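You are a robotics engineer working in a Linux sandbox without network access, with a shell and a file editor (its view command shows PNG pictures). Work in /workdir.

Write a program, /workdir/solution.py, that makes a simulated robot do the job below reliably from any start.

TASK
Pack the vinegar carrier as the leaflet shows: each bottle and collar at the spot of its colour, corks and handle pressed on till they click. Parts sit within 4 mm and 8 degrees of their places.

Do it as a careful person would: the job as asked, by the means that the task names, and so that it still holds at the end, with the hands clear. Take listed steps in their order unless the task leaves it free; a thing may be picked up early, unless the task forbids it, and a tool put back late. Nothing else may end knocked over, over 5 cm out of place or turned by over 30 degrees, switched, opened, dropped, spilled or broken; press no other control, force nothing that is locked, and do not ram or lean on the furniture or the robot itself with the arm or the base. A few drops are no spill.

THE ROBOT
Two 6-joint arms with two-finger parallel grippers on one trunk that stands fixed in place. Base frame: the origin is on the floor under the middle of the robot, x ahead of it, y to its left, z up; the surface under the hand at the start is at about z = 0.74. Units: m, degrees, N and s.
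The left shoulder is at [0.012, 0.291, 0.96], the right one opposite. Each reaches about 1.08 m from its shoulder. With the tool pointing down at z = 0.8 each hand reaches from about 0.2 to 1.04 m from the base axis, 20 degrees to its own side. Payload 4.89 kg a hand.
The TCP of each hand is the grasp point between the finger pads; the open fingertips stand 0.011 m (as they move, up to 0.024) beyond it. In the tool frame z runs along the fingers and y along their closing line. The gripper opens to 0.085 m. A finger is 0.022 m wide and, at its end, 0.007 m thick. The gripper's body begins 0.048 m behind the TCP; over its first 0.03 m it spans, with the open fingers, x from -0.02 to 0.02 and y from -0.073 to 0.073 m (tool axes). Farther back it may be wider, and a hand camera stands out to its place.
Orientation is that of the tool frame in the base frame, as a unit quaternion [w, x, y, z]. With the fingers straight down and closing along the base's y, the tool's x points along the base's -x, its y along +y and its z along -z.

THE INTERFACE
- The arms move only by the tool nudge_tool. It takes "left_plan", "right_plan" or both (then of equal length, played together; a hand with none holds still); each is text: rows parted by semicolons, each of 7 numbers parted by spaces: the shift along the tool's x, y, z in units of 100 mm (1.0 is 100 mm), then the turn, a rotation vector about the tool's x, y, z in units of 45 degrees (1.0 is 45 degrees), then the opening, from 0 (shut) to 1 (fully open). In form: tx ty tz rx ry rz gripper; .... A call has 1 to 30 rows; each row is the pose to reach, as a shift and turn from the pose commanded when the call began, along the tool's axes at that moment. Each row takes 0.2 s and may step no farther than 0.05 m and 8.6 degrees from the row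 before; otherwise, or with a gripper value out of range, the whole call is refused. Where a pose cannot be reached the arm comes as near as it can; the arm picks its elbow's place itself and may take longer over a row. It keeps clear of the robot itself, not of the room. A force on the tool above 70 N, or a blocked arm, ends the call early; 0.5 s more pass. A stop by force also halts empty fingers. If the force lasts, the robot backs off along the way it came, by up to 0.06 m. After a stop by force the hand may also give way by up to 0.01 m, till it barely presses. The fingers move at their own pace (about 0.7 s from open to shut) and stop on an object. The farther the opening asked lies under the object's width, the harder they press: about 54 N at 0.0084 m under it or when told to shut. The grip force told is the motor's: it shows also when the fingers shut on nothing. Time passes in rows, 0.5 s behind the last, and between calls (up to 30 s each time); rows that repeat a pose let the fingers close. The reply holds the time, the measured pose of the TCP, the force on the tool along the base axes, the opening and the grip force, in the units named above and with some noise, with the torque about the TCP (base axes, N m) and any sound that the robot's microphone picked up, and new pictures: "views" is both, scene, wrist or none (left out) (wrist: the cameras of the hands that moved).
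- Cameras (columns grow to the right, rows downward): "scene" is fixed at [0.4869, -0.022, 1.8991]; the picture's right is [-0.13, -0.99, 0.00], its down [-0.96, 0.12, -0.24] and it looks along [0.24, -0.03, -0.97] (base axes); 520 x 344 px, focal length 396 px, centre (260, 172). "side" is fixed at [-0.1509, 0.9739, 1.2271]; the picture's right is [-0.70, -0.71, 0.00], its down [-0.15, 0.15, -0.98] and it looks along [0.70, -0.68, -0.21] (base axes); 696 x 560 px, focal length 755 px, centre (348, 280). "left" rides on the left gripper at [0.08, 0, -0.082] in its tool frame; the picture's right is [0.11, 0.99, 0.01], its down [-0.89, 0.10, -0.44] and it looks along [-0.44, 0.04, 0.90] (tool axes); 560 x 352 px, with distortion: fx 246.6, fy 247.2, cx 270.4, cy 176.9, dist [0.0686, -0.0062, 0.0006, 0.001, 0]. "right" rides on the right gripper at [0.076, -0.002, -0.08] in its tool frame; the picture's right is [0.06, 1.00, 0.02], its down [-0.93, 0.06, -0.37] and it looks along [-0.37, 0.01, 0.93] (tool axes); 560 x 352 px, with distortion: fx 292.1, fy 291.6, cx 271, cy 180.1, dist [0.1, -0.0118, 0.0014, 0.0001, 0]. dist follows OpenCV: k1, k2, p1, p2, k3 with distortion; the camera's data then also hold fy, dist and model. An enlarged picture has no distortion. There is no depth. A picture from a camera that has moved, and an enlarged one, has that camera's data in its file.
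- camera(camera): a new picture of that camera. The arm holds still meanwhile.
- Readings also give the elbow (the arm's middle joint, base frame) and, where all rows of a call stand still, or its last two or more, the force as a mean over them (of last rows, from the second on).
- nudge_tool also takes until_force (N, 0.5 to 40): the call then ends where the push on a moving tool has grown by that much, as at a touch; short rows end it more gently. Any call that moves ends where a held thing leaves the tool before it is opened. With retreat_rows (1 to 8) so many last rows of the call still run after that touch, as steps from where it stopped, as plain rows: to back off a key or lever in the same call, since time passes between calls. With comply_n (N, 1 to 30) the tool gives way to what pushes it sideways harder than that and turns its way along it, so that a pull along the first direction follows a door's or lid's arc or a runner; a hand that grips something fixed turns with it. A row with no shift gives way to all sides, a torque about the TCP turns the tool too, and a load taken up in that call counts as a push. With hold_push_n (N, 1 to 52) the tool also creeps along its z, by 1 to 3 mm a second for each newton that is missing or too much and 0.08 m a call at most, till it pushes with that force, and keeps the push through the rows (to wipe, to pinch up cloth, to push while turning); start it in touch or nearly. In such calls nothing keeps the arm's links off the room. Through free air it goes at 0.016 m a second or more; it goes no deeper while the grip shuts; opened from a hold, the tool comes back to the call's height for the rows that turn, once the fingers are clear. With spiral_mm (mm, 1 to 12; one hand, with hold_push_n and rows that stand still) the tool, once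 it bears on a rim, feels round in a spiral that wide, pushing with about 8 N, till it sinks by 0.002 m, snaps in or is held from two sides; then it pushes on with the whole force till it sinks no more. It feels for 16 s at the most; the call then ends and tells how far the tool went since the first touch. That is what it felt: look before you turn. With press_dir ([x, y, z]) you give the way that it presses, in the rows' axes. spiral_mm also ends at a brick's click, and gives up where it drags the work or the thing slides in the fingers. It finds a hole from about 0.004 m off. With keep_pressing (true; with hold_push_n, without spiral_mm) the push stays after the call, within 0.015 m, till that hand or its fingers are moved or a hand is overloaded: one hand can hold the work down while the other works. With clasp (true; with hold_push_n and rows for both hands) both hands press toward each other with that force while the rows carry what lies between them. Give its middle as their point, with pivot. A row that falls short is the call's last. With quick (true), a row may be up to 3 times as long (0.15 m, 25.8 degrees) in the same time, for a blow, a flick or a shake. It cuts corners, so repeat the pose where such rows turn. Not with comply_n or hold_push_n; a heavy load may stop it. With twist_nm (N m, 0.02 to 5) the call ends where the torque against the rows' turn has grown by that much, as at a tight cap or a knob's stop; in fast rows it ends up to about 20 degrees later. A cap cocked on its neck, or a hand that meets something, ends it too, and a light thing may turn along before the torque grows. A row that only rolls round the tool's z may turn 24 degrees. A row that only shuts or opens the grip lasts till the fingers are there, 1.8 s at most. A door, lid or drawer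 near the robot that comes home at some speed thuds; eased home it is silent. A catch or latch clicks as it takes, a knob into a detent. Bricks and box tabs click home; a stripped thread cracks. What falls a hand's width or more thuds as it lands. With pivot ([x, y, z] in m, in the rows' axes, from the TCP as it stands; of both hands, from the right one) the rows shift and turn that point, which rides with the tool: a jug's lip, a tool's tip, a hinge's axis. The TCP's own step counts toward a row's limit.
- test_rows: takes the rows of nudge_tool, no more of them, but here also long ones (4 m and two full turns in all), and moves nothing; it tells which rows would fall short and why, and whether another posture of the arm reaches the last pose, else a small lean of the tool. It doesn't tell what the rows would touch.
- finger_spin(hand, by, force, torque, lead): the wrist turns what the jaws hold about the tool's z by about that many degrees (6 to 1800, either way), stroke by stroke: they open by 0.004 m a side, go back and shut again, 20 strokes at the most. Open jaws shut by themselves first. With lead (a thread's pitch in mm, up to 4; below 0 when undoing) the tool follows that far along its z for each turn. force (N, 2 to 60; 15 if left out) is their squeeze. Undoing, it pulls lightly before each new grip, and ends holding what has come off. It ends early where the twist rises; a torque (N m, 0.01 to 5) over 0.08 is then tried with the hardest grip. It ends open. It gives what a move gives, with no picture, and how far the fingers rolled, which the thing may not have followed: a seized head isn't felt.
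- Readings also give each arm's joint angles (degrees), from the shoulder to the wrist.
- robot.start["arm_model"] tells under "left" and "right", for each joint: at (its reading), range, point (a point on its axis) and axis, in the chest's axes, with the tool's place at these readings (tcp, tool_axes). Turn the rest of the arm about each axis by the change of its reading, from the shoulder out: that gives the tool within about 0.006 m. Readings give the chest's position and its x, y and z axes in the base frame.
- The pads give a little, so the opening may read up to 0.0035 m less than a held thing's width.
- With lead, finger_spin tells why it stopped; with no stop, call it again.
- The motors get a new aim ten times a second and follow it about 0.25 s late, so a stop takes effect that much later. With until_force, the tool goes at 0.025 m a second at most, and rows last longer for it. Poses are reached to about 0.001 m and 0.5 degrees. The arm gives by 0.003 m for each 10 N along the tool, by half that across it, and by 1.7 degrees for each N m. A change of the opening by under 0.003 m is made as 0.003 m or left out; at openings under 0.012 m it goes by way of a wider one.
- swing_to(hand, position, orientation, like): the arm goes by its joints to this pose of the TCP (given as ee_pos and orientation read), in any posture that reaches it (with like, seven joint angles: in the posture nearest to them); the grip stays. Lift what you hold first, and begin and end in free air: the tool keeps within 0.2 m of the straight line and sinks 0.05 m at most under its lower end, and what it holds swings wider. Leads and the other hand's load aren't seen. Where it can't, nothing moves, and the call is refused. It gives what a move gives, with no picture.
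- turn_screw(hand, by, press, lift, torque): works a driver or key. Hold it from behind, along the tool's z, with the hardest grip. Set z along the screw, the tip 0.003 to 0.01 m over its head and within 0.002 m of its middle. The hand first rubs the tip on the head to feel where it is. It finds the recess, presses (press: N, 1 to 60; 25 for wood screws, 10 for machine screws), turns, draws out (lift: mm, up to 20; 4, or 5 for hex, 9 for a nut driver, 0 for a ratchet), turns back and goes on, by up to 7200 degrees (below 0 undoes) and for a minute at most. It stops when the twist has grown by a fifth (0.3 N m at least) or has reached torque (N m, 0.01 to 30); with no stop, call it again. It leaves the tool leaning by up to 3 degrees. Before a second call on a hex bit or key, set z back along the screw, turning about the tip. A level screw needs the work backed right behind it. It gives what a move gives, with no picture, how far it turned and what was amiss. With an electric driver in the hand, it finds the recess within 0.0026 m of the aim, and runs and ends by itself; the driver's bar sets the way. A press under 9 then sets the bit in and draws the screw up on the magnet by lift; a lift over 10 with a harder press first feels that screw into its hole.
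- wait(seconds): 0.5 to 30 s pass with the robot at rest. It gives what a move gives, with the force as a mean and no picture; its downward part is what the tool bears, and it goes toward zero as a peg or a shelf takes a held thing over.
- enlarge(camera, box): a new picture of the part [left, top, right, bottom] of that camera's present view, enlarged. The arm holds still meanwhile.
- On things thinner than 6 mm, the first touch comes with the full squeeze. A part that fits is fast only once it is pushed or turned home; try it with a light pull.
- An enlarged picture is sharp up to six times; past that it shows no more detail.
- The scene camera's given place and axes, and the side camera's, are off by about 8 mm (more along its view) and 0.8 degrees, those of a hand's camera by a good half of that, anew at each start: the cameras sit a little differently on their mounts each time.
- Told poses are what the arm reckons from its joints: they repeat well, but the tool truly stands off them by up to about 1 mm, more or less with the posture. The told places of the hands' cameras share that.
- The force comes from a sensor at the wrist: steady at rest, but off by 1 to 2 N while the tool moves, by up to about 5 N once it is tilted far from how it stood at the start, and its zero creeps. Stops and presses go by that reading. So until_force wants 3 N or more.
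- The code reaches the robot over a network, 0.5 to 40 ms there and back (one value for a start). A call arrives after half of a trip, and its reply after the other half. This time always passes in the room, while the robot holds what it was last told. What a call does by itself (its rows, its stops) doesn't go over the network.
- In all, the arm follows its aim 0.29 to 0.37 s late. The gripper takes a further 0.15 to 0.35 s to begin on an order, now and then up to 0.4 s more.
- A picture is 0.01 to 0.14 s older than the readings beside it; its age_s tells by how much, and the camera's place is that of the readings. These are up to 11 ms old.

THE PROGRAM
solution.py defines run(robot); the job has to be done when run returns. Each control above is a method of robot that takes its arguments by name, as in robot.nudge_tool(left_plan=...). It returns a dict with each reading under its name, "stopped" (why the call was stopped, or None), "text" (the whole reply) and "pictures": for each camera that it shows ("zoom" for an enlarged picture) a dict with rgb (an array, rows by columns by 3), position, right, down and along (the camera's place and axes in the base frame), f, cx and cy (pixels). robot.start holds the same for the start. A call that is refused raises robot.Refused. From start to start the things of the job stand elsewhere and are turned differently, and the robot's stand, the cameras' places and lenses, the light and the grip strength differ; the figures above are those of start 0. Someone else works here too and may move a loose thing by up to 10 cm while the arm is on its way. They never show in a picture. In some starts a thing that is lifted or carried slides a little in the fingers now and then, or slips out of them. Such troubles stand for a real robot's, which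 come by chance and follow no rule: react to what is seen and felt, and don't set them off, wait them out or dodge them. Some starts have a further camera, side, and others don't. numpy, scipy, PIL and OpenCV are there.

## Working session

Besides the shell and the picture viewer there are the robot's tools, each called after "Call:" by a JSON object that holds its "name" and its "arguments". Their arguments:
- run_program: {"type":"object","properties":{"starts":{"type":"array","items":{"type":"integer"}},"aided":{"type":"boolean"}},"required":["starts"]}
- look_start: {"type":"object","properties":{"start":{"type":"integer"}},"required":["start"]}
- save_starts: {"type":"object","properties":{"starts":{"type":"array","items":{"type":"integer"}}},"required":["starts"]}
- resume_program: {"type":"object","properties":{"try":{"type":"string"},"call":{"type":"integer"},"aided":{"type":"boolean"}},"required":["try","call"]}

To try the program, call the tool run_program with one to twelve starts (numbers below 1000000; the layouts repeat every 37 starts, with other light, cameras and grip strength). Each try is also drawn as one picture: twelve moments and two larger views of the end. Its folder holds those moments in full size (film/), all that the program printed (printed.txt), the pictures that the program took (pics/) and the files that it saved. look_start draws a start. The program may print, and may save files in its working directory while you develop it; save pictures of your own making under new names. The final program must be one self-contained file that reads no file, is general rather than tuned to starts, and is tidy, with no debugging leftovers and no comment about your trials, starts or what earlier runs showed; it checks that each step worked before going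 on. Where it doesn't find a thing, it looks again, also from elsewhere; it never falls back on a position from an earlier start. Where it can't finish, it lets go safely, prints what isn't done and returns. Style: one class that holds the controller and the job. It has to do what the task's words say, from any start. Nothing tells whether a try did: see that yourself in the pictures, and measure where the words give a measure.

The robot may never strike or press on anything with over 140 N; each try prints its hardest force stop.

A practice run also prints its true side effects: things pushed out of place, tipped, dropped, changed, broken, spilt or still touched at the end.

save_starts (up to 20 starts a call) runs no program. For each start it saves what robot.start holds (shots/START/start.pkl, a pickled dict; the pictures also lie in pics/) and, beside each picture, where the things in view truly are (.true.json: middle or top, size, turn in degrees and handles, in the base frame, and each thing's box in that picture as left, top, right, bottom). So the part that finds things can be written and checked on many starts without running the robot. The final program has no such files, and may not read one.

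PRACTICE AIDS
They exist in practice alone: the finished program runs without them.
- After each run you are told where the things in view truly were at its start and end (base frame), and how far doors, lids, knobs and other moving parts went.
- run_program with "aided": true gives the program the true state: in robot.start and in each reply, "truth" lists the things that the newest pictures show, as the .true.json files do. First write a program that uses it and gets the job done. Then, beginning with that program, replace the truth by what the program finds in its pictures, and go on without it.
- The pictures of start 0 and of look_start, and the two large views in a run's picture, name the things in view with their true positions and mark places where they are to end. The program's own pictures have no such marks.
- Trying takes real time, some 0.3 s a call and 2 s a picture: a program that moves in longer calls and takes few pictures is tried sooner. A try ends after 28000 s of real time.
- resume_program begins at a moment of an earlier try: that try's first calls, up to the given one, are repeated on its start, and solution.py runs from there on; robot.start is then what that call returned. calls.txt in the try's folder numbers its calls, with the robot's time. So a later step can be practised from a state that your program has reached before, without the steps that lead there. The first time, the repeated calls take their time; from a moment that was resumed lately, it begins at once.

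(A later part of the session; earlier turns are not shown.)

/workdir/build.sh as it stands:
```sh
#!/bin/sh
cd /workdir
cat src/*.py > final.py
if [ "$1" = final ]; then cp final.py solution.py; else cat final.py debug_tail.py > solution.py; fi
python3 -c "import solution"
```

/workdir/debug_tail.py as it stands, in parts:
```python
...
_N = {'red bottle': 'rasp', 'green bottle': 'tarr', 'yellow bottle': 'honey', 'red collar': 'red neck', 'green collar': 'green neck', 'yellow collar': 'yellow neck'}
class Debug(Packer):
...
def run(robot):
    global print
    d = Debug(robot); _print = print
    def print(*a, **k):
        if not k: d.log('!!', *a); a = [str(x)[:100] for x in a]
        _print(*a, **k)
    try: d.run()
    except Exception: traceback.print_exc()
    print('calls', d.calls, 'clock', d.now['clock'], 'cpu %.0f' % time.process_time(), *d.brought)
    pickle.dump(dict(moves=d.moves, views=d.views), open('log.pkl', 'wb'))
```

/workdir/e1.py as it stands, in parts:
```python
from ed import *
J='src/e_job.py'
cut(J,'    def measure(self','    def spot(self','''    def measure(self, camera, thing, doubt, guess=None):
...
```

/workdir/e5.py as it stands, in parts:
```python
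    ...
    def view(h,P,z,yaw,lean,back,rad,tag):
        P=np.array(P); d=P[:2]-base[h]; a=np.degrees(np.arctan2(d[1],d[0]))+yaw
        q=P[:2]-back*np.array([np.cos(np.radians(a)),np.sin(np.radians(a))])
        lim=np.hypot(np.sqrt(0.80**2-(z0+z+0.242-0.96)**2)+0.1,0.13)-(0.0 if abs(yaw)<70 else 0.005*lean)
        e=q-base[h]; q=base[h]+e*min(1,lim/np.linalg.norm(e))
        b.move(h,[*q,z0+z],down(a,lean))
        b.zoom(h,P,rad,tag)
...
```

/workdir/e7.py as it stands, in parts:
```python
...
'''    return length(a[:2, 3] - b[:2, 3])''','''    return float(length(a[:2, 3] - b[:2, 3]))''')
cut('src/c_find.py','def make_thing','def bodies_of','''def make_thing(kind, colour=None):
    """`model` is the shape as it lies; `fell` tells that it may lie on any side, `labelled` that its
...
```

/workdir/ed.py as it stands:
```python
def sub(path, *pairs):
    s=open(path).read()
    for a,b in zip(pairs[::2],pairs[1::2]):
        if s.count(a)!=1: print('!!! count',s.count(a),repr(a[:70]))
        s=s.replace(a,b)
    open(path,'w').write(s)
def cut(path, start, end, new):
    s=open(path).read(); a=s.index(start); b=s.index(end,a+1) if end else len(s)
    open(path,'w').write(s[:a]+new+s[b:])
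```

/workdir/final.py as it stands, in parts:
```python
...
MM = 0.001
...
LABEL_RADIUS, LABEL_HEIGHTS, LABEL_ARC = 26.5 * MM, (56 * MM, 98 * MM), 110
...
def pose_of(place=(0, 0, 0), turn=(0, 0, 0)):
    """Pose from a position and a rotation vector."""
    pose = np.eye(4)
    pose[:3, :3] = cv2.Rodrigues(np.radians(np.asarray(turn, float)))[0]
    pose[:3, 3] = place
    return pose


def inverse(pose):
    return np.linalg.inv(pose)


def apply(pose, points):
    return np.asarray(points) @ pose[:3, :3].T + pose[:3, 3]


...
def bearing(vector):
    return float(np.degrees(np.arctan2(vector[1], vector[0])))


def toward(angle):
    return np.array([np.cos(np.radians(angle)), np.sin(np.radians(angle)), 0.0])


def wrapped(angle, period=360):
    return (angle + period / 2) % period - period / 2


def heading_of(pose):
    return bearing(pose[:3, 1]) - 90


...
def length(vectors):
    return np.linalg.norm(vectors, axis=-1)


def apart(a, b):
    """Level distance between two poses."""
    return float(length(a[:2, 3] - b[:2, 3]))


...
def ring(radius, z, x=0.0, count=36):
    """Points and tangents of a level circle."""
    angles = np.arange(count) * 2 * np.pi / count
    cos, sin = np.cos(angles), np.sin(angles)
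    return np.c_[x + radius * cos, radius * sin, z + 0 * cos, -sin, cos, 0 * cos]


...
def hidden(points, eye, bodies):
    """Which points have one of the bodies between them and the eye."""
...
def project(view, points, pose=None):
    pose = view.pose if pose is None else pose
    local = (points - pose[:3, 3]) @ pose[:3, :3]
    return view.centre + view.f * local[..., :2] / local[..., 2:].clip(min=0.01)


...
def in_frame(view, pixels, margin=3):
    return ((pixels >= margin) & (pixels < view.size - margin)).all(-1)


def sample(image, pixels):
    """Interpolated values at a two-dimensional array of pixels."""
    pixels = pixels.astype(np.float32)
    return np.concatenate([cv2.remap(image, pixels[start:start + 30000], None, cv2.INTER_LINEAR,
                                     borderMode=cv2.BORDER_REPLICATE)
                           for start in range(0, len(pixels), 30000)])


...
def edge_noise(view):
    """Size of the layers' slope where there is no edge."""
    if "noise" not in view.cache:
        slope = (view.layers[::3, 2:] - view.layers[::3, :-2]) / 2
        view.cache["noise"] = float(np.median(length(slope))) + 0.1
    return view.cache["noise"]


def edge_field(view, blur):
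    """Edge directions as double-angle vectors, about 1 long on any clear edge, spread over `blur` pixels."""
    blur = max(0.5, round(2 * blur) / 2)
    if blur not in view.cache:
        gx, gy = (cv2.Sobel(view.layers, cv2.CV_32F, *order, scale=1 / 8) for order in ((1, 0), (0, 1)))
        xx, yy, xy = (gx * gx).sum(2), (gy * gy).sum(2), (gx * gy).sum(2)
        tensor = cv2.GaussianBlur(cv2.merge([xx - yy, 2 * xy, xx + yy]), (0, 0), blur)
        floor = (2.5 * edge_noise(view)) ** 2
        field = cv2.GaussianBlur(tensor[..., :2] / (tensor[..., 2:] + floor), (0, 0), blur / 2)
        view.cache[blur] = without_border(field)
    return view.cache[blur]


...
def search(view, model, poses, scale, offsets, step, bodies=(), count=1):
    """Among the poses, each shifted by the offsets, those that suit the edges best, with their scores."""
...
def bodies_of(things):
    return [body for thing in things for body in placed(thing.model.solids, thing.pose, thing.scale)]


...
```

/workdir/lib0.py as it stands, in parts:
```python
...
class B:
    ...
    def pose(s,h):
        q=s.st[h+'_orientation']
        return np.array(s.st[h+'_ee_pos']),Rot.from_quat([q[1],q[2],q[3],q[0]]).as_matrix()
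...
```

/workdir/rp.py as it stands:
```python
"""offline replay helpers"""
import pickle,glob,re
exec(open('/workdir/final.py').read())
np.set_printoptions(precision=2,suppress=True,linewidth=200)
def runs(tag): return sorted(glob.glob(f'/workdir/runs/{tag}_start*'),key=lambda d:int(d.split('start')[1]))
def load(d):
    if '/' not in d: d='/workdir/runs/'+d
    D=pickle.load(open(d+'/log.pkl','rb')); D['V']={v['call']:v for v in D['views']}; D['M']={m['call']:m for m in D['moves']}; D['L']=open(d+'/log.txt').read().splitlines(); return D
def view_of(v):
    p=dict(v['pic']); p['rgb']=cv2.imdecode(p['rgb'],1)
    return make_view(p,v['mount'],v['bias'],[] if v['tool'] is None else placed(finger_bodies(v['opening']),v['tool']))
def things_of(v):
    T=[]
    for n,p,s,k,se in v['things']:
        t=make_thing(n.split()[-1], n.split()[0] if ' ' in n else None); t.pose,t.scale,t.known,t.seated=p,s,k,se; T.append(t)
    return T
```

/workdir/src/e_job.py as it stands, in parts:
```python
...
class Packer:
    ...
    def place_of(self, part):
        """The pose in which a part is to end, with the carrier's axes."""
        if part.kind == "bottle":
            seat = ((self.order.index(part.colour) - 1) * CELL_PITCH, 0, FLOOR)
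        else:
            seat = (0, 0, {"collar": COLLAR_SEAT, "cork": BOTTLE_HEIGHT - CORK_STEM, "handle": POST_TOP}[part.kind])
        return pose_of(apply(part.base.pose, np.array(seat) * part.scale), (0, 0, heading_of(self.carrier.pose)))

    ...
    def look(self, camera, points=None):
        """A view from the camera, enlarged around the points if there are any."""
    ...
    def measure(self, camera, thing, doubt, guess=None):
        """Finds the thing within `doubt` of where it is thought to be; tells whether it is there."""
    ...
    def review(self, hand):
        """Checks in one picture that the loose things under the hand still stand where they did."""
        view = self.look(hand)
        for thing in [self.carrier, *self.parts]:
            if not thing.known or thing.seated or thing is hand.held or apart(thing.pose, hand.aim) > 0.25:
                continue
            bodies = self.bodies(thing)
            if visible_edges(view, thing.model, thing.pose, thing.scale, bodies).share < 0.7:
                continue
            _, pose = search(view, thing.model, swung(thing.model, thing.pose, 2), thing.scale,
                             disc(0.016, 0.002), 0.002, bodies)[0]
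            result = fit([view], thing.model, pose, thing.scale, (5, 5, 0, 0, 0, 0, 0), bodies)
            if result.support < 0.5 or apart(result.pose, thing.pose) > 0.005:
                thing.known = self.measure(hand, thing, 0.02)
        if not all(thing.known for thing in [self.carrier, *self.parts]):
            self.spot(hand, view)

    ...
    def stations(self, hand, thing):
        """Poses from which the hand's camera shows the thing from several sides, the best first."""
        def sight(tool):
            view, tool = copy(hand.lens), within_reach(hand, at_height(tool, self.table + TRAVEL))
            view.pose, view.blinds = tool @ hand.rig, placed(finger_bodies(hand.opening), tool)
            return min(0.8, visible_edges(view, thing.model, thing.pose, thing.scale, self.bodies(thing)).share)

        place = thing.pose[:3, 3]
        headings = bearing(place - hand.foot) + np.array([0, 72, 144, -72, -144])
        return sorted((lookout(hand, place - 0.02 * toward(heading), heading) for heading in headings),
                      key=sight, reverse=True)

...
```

```bash
cd /workdir && cat > t8.py <<'E'
from rp import *
rows=[]
for d,c,n in (('017_start1',149,'yellow'),('017_start1',195,'red'),('017_start10',163,'green')):
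    D=load(d); v=D['V'][c]; w=view_of(v); t=[t for t in things_of(v) if t.name==n+' bottle'][0]
    P=pose_of(t.pose[:3,3],(0,0,bearing(w.pose[:3,3]-t.pose[:3,3])+180))
    pts=apply(P,np.array([ring(.0265,z*.002,count=360)[100:260,:3] for z in range(15,58)])*t.scale)
    im=cv2.resize(sample(w.rgb,project(w,pts))[::-1].copy(),(400,120))
    rows.append(np.vstack([cv2.resize(w.rgb,(400,250)),im]))
a=np.hstack(rows)
b=np.hstack([cv2.resize(cv2.imread(f)[...,::-1],(600,377)) for f in ('runs/017_start10/m267_yellow_collar.jpg','runs/017_start10/m011_rack.jpg')])
cv2.imwrite('v/a.png',np.vstack([a,b])[...,::-1])
E
python3 t8.py
```

```text
(no output)
```

View /workdir/v/a.png

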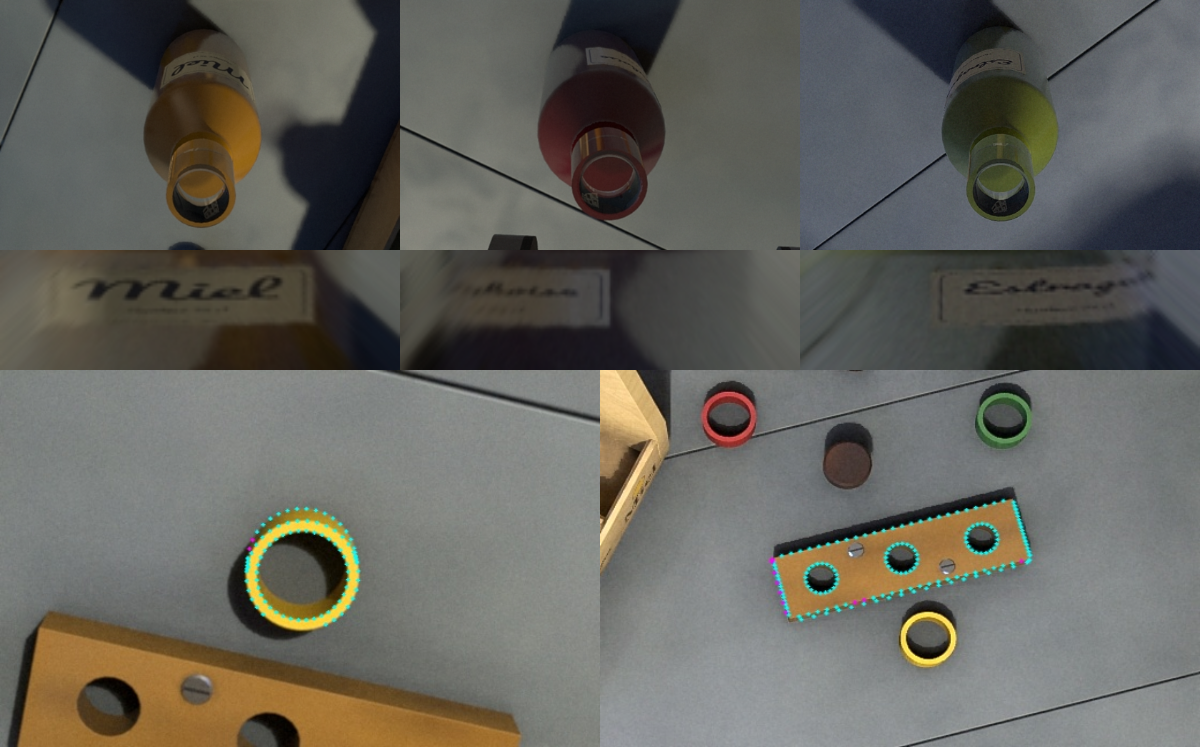

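```bash
cd /workdir && cat > lab_data.py <<'E'
from rp import *
import sys
S=[]
for tag in sys.argv[1:]:
  for d in runs(tag):
    D=load(d)
    for name,key in(('red','rasp'),('green','tarr'),('yellow','honey')):
      for l in D['L']:
        m=re.search(r'^ *(\d+).*measure (left|right) %s bottle True sup (\S+) sh (\S+) \[([^]]*)\]'%name,l)
        if m:
            v=D['V'][int(m[1])]; p=np.array(m[5].split(),float)*MM; s=v['things'][1][2]
            if p[2]>v['table']+.004 or v['tool'][2,3]<v['table']+.28: continue
            x=[x for x in v['truth'] if key in x['name']]
            if not x or length(np.array(x[0]['centre'][:2])-p[:2])>.005: continue
            x=x[0]; w=view_of(v); T=things_of(v); t=[t for t in T if t.name==name+' bottle'][0]; t.pose=pose_of(p); t.scale=s
            S.append((d[-11:]+'/'+m[1],w,t,bodies_of([o for o in T if o.known and o is not t]),x['yaw']-90))
pickle.dump(S,open('/tmp/lab.pkl','wb')); print(len(S))
E
python3 lab_data.py 011 017; cat > lab.py <<'E'
from rp import *
def label_bearing(view, bottle, bodies):
    """The way that a bottle's label faces, or None if the view shows neither of its ends.
    On the unrolled glass, an end is an upright edge at which the label's two level edges stop."""
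    eye, foot = view.pose[:3, 3], bottle.pose[:3, 3]
    low, high = LABEL_HEIGHTS
    angles = bearing(eye - foot) + np.arange(-70, 71)
    circle = LABEL_RADIUS * np.array([toward(angle) for angle in angles])
    points = foot + bottle.scale * np.array([circle + (0, 0, z) for z in np.linspace(low - 5 * MM, high + 5 * MM, 53)])
    pixels = project(view, points)
    blocked = hidden(points[::4].reshape(-1, 3), eye, [*view.blinds, *bodies]).reshape(-1, len(angles))
    shown = in_frame(view, pixels).all(0) & ~blocked.any(0)
    glass, floor = sample(view.layers, pixels), K * edge_noise(view)
    level = length(np.gradient(cv2.blur(glass, (7, 1)), axis=0))
    level = np.array([level[2:9].max(0), level[-9:-2].max(0)])
    level = (level ** 2 / (level ** 2 + floor ** 2)).mean(0)
    upright = np.percentile(length(np.gradient(cv2.blur(glass, (1, 7)), axis=1))[9:-9], 30, axis=0)
    upright = upright / (upright + floor)
    ends = [(upright[at] * (level[at + side * np.arange(3, 18)].mean() - level[at - side * np.arange(4, 14)].mean()),
             angles[at] + side * LABEL_ARC / 2)
            for at, side in product(range(20, 121), (-1, 1)) if shown[at - 15:at + 16].all()]
    return max(ends, default=(0, 0))
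S=pickle.load(open('/tmp/lab.pkl','rb'))
for K in (1,1.5,2.5):
    out=[]
    for n,w,t,b,y in S:
        sc,a=label_bearing(w,t,b); rel=wrapped(y-bearing(w.pose[:3,3]-t.pose[:3,3]))
        out.append((sc,round(wrapped(a-y)*np.sign(rel)),abs(round(rel)),n))
    out.sort(reverse=True)
    print(K,' '.join('%.0f:%d(%d)'%(100*s,e,r) for s,e,r,n in out if s>.08))
E
python3 lab.py
```

```text
89
1 83:-2(29) 82:-2(27) 81:-3(15) 81:-3(13) 73:-1(62) 71:0(35) 71:-2(28) 70:-1(77) 69:0(42) 69:0(11) 69:-3(102) 68:-1(42) 68:-1(70) 68:-1(63) 67:-2(93) 67:-1(76) 64:0(67) 64:-1(71) 63:0(69) 62:-3(23) 62:-1(69) 60:-2(31) 59:-1(54) 58:-1(39) 56:0(27) 56:-1(67) 54:-1(67) 54:-5(110) 54:-1(78) 52:1(4) 51:2(29) 50:-3(108) 50:-1(97) 49:-1(52) 48:-1(97) 47:-6(111) 47:-1(56) 43:-2(106) 42:-4(91) 40:-4(9) 39:-4(109) 39:-6(1) 39:-4(109) 38:-1(46) 38:-5(110) 37:3(101) 35:56(43) 35:1(18) 33:-1(67) 32:4(1) 31:-4(91) 31:-85(121) 31:-2(29) 31:-45(150) 30:-6(111) 27:-6(111) 27:-1(93) 24:-1(91) 24:-9(114) 24:-94(131) 23:-173(137) 23:115(141) 22:-154(144) 22:-156(171) 19:-43(148) 19:-168(135) 19:-110(124) 19:-180(172) 18:110(166) 18:77(178) 17:178(164) 16:-140(119) 16:-170(162) 15:-161(122) 14:-12(117) 14:-67(122) 11:-15(81) 11:83(172) 10:-162(172)
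1.5 87:-2(29) 86:-2(15) 85:-2(13) 83:-2(27) 82:-1(28) 80:0(42) 80:-1(70) 79:-1(76) 79:0(11) 79:-1(77) 79:-1(42) 76:-2(93) 76:-1(63) 76:0(71) 75:0(67) 75:-2(31) 75:0(69) 73:0(69) 73:-1(39) 72:0(27) 71:-2(23) 71:-1(54) 70:-1(67) 70:-1(62) 69:0(67) 68:-1(78) 66:-1(97) 64:0(35) 63:1(4) 63:-1(97) 61:-3(102) 57:-1(52) 55:-5(110) 55:-1(56) 53:-3(108) 52:-1(46) 48:-6(111) 47:-1(29) 45:-1(67) 43:2(29) 42:-4(9) 41:-2(91) 40:-3(91) 39:-1(93) 39:1(18) 38:-6(1) 37:4(1) 35:-1(91) 34:-2(106) 32:-4(109) 29:-4(109) 29:58(43) 27:3(101) 27:-5(110) 26:-6(111) 25:-85(121) 24:-45(150) 24:152(114) 23:-6(111) 22:-156(171) 21:115(141) 19:-94(131) 19:-173(137) 18:-154(144) 15:110(166) 15:-43(148) 13:-168(135) 12:141(114) 12:-109(124) 11:-15(81) 11:-180(172) 10:-12(117) 10:77(178) 9:178(164) 9:-140(119) 9:-162(122) 8:-45(150) 8:-66(122)
2.5 89:-1(29) 88:0(76) 88:-1(28) 87:0(70) 86:-2(15) 86:0(42) 85:-2(13) 85:-1(31) 84:0(11) 83:0(42) 82:0(27) 81:-1(39) 81:0(67) 81:-1(77) 81:-1(67) 80:0(69) 80:0(71) 79:0(69) 79:-1(27) 78:-2(97) 78:-1(78) 77:0(67) 77:-1(54) 76:-2(23) 76:-1(93) 74:-1(63) 74:1(4) 72:-2(97) 66:-1(46) 63:-1(29) 62:-1(52) 62:0(56) 57:-1(67) 55:-1(62) 52:-1(93) 51:-1(91) 47:-1(91) 45:0(35) 45:-5(110) 43:-3(102) 42:-3(108) 41:-2(9) 41:4(1) 38:-6(111) 34:1(18) 32:-3(91) 29:-6(1) 27:2(29) 20:-2(106) 19:152(114) 18:-4(109) 17:58(43) 16:-4(109) 16:-156(171) 15:-6(111) 14:115(141) 14:-85(121) 14:3(101) 14:-45(150) 14:-6(111) 13:-5(110) 11:141(114) 11:-94(131) 10:-173(137) 10:-155(144) 9:-45(150) 8:110(166)
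```

```bash
cd /workdir && cat > e8.py <<'E'
from ed import *
s=open('lab.py').read(); f=s[s.index('def label_bearing'):s.index("S=pickle")]
f=f.replace('K * edge','2.5 * edge').replace('''    return max(ends, default=(0, 0))
''','''    score, way = max(ends, default=(0, 0))
    return way if score > 0.46 else None
''')
cut('src/c_find.py','def label_bearing',None,f)
sub('src/e_job.py','''        """Checks in one picture that the loose things under the hand still stand where they did."""
        view = self.look(hand)
        for thing in [self.carrier, *self.parts]:
''','''        """Checks in one picture that the things under the hand stand where they are thought to."""
        view = self.look(hand)
        for thing in self.things:
''',
'''            if result.support < 0.5 or apart(result.pose, thing.pose) > 0.005:
                thing.known = self.measure(hand, thing, 0.02)
''','''            if result.weakest < 0.45 or apart(result.pose, thing.pose) > 0.003:
                thing.known = self.measure(hand, thing, 0.025)
''','place - 0.02 * toward(heading)','place - 0.06 * toward(heading)',
"thing.pose, thing.scale, bodies).share < 0.7:","thing.pose, thing.scale, bodies).share < 0.6:")
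E
python3 e8.py; ./build.sh; cat runs/017_start*/log.txt | grep -E " (took|grip) (red )?(collar|bottle|handle)" | sed 's/\[ */[/g' | tr -s ' ' | cut -d' ' -f2,4- | sed 's/ sh [^]]*\]//' | head -44
```

```text
258.5 red bottle sup 0.97/0.95 d [-0.3 0.2 -0. ] raw [0. 0. 0.] -0.0 err [0.9 -0.5 -1.3] tilt 0
267.5 red bottle sup 0.95/0.91 d [0. 0. 0.] raw [-0.2 0.6 0.2] 0.1 err [-0.3 -0.4 -1.3] tilt 0
316.5 red collar sup 1.00/0.99 d [0.1 0.2 -0. ] raw [0. 0. 0.] -0.0 err [0.1 0.5 -0.8] tilt 0
323.0 red collar sup 0.96/0.94 d [0. 0. 0.] raw [0.2 0. 0.1] 0.1 err [-0.2 0.8 -1.4] tilt 0
324.2 red collar sup 0.96/0.93 d [0. 0. 0.] raw [0.1 -0.3 0.4] 0.1 err [-0.6 0.5 -0.6] tilt 0
328.2 red collar sup 0.94/0.89 d [0. 0. 0.] raw [0.5 -0. 0.2] 0.2 err [-0.2 0. -0.4] tilt 0
582.5 handle sup 0.97/0.97 d [0.3 0.3 0.1] raw [0. 0. 0.] -0.0 err [0.5 0.4 -0.8] tilt 0 yaw -0.1
590.6 handle sup 0.92/0.90 d [0. 0. 0.] raw [0.5 0.2 0.3] 0.7 err [0. 0.4 -0.7] tilt 0 yaw 0.7
180.3 red bottle sup 0.88/0.82 d [-0.3 0.5 0.1] raw [0. 0. 0.] 0.0 err [0.7 -0.2 -0.3] tilt 0
188.9 red bottle sup 0.90/0.88 d [0. 0. 0.] raw [0. -0.3 1.2] -0.1 err [-0.7 -0. 1.5] tilt 0
277.4 red collar sup 0.93/0.91 d [-0.3 -0. 0.1] raw [0. 0. 0.] 0.0 err [1. 0.6 0.4] tilt 0
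283.1 red collar sup 0.93/0.92 d [0. 0. 0.] raw [0.1 -0.2 -0. ] 0.0 err [1.1 -0.5 0.5] tilt 0
284.2 red collar sup 0.92/0.90 d [0. 0. 0.] raw [0.4 0.1 0.1] 0.1 err [0.6 -0.9 0.9] tilt 0
290.6 red collar sup 0.88/0.85 d [0. 0. 0.] raw [0.3 0. 0.1] 0.1 err [0.7 -0.6 0. ] tilt 0
208.1 red bottle sup 0.94/0.93 d [-0.1 -0.6 -0.1] raw [0. 0. 0.] -0.0 err [0.3 0.5 0.2] tilt 0
212.4 red bottle sup 0.96/0.95 d [0. 0. 0.] raw [-0.2 0.3 -0. ] -0.0 err [-0.3 0.8 0.7] tilt 0
260.4 red collar sup 0.95/0.93 d [-0.5 0.1 -0.1] raw [0. 0. 0.] -0.0 err [-0.1 -1. 0.5] tilt 0
267.7 red collar sup 0.97/0.95 d [0. 0. 0.] raw [0.1 -0.2 0.3] 0.1 err [-0.8 0.7 0.3] tilt 0
269.0 red collar sup 0.95/0.92 d [0. 0. 0.] raw [0.1 -0.1 0.4] 0.1 err [-0.2 0.9 0.6] tilt 0
273.3 red collar sup 0.95/0.92 d [0. 0. 0.] raw [0.3 0.2 -0.3] 0.2 err [-0.3 1.1 0.7] tilt 0
529.3 handle sup 0.91/0.88 d [-0.3 -0. -0.2] raw [0. 0. 0.] 0.0 err [-0.5 1.1 0.5] tilt 0 yaw -0.1
535.2 handle sup 0.92/0.90 d [0. 0. 0.] raw [-0.3 0.3 0. ] -0.1 err [-0.4 0. 0.9] tilt 0 yaw -0.0
248.1 red bottle sup 0.75/0.74 d [-0.6 -0.5 0.2] raw [0. 0. 0.] 0.0 err [0.7 -0.3 -0.5] tilt 0
251.7 red bottle sup 0.71/0.69 d [0. 0. 0.] raw [-0.5 -0.1 0.2] 0.2 err [0.6 0.1 -0.5] tilt 0
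271.6 red bottle sup 0.90/0.88 d [-0.2 -0.2 0. ] raw [0. 0. 0.] -0.0 err [0.3 0. -0.5] tilt 0
277.2 red bottle sup 0.93/0.91 d [0. 0. 0.] raw [-0.6 -0.7 0.2] 0.1 err [0.2 0.8 -0.6] tilt 0
321.1 red collar sup 0.89/0.81 d [0.4 -0.1 0. ] raw [0. 0. 0.] 0.0 err [-0.1 -0.9 0.2] tilt 0
327.9 red collar sup 0.98/0.97 d [0. 0. 0.] raw [-0.5 0.6 0.3] -0.4 err [0.1 -1. -0.3] tilt 0
329.1 red collar sup 0.97/0.95 d [0. 0. 0.] raw [-0.5 0.3 0.5] -0.3 err [-0.4 -0.8 -0.4] tilt 0
333.1 red collar sup 0.94/0.89 d [0. 0. 0.] raw [0.1 0.2 0.2] 0.2 err [-0.2 -0.7 0.1] tilt 0
570.8 handle sup 0.92/0.90 d [1. -0.2 0. ] raw [0. 0. 0.] -0.0 err [-0.6 0.8 0.2] tilt 0 yaw 0.3
578.5 handle sup 0.94/0.93 d [0. 0. 0.] raw [0.2 0.4 0.4] 0.1 err [0.4 -0.8 -0. ] tilt 0 yaw 0.3
```

```bash
cd /workdir && python3 - <<'E'
from ed import *
sub('debug_tail.py',"    print('calls', d.calls","""    robot.camera(camera='scene'); T = d.truth; C = [x for x in T if 'carrier' in x['name']]
    if C and d.order:
        C = C[0]; s = d.carrier.scale; P = pose_of(C['centre'], (0, 0, heading_of(d.carrier.pose))); o = []
        for t in d.parts:
            c = d.place_of(t)[:3, 3]; X = [x for x in T if _N.get(t.name, t.name) in x['name']]
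            if not X: o.append('?'); continue
            x = min(X, key=lambda x: length(c - x['centre'])); b = t if t.kind == 'bottle' else t.base
            w = np.array([0 if t.kind == 'handle' else (d.order.index(b.colour) - 1) * 62, 0, {'bottle': 94, 'collar': 150, 'cork': 178, 'handle': 212.5}[t.kind] - 110.5]) * s
            o.append('%.1f' % length(apply(inverse(P), x['centre']) * 1000 - w) + ('/%d' % wrapped(x['yaw'] - C['yaw']) if t.kind == 'bottle' else '') + (' T%d' % x['tilt'] if x['tilt'] > 2 else ''))
        _print('off', *o)
    print('calls', d.calls""")
E
./build.sh
```

```text
(no output)
```

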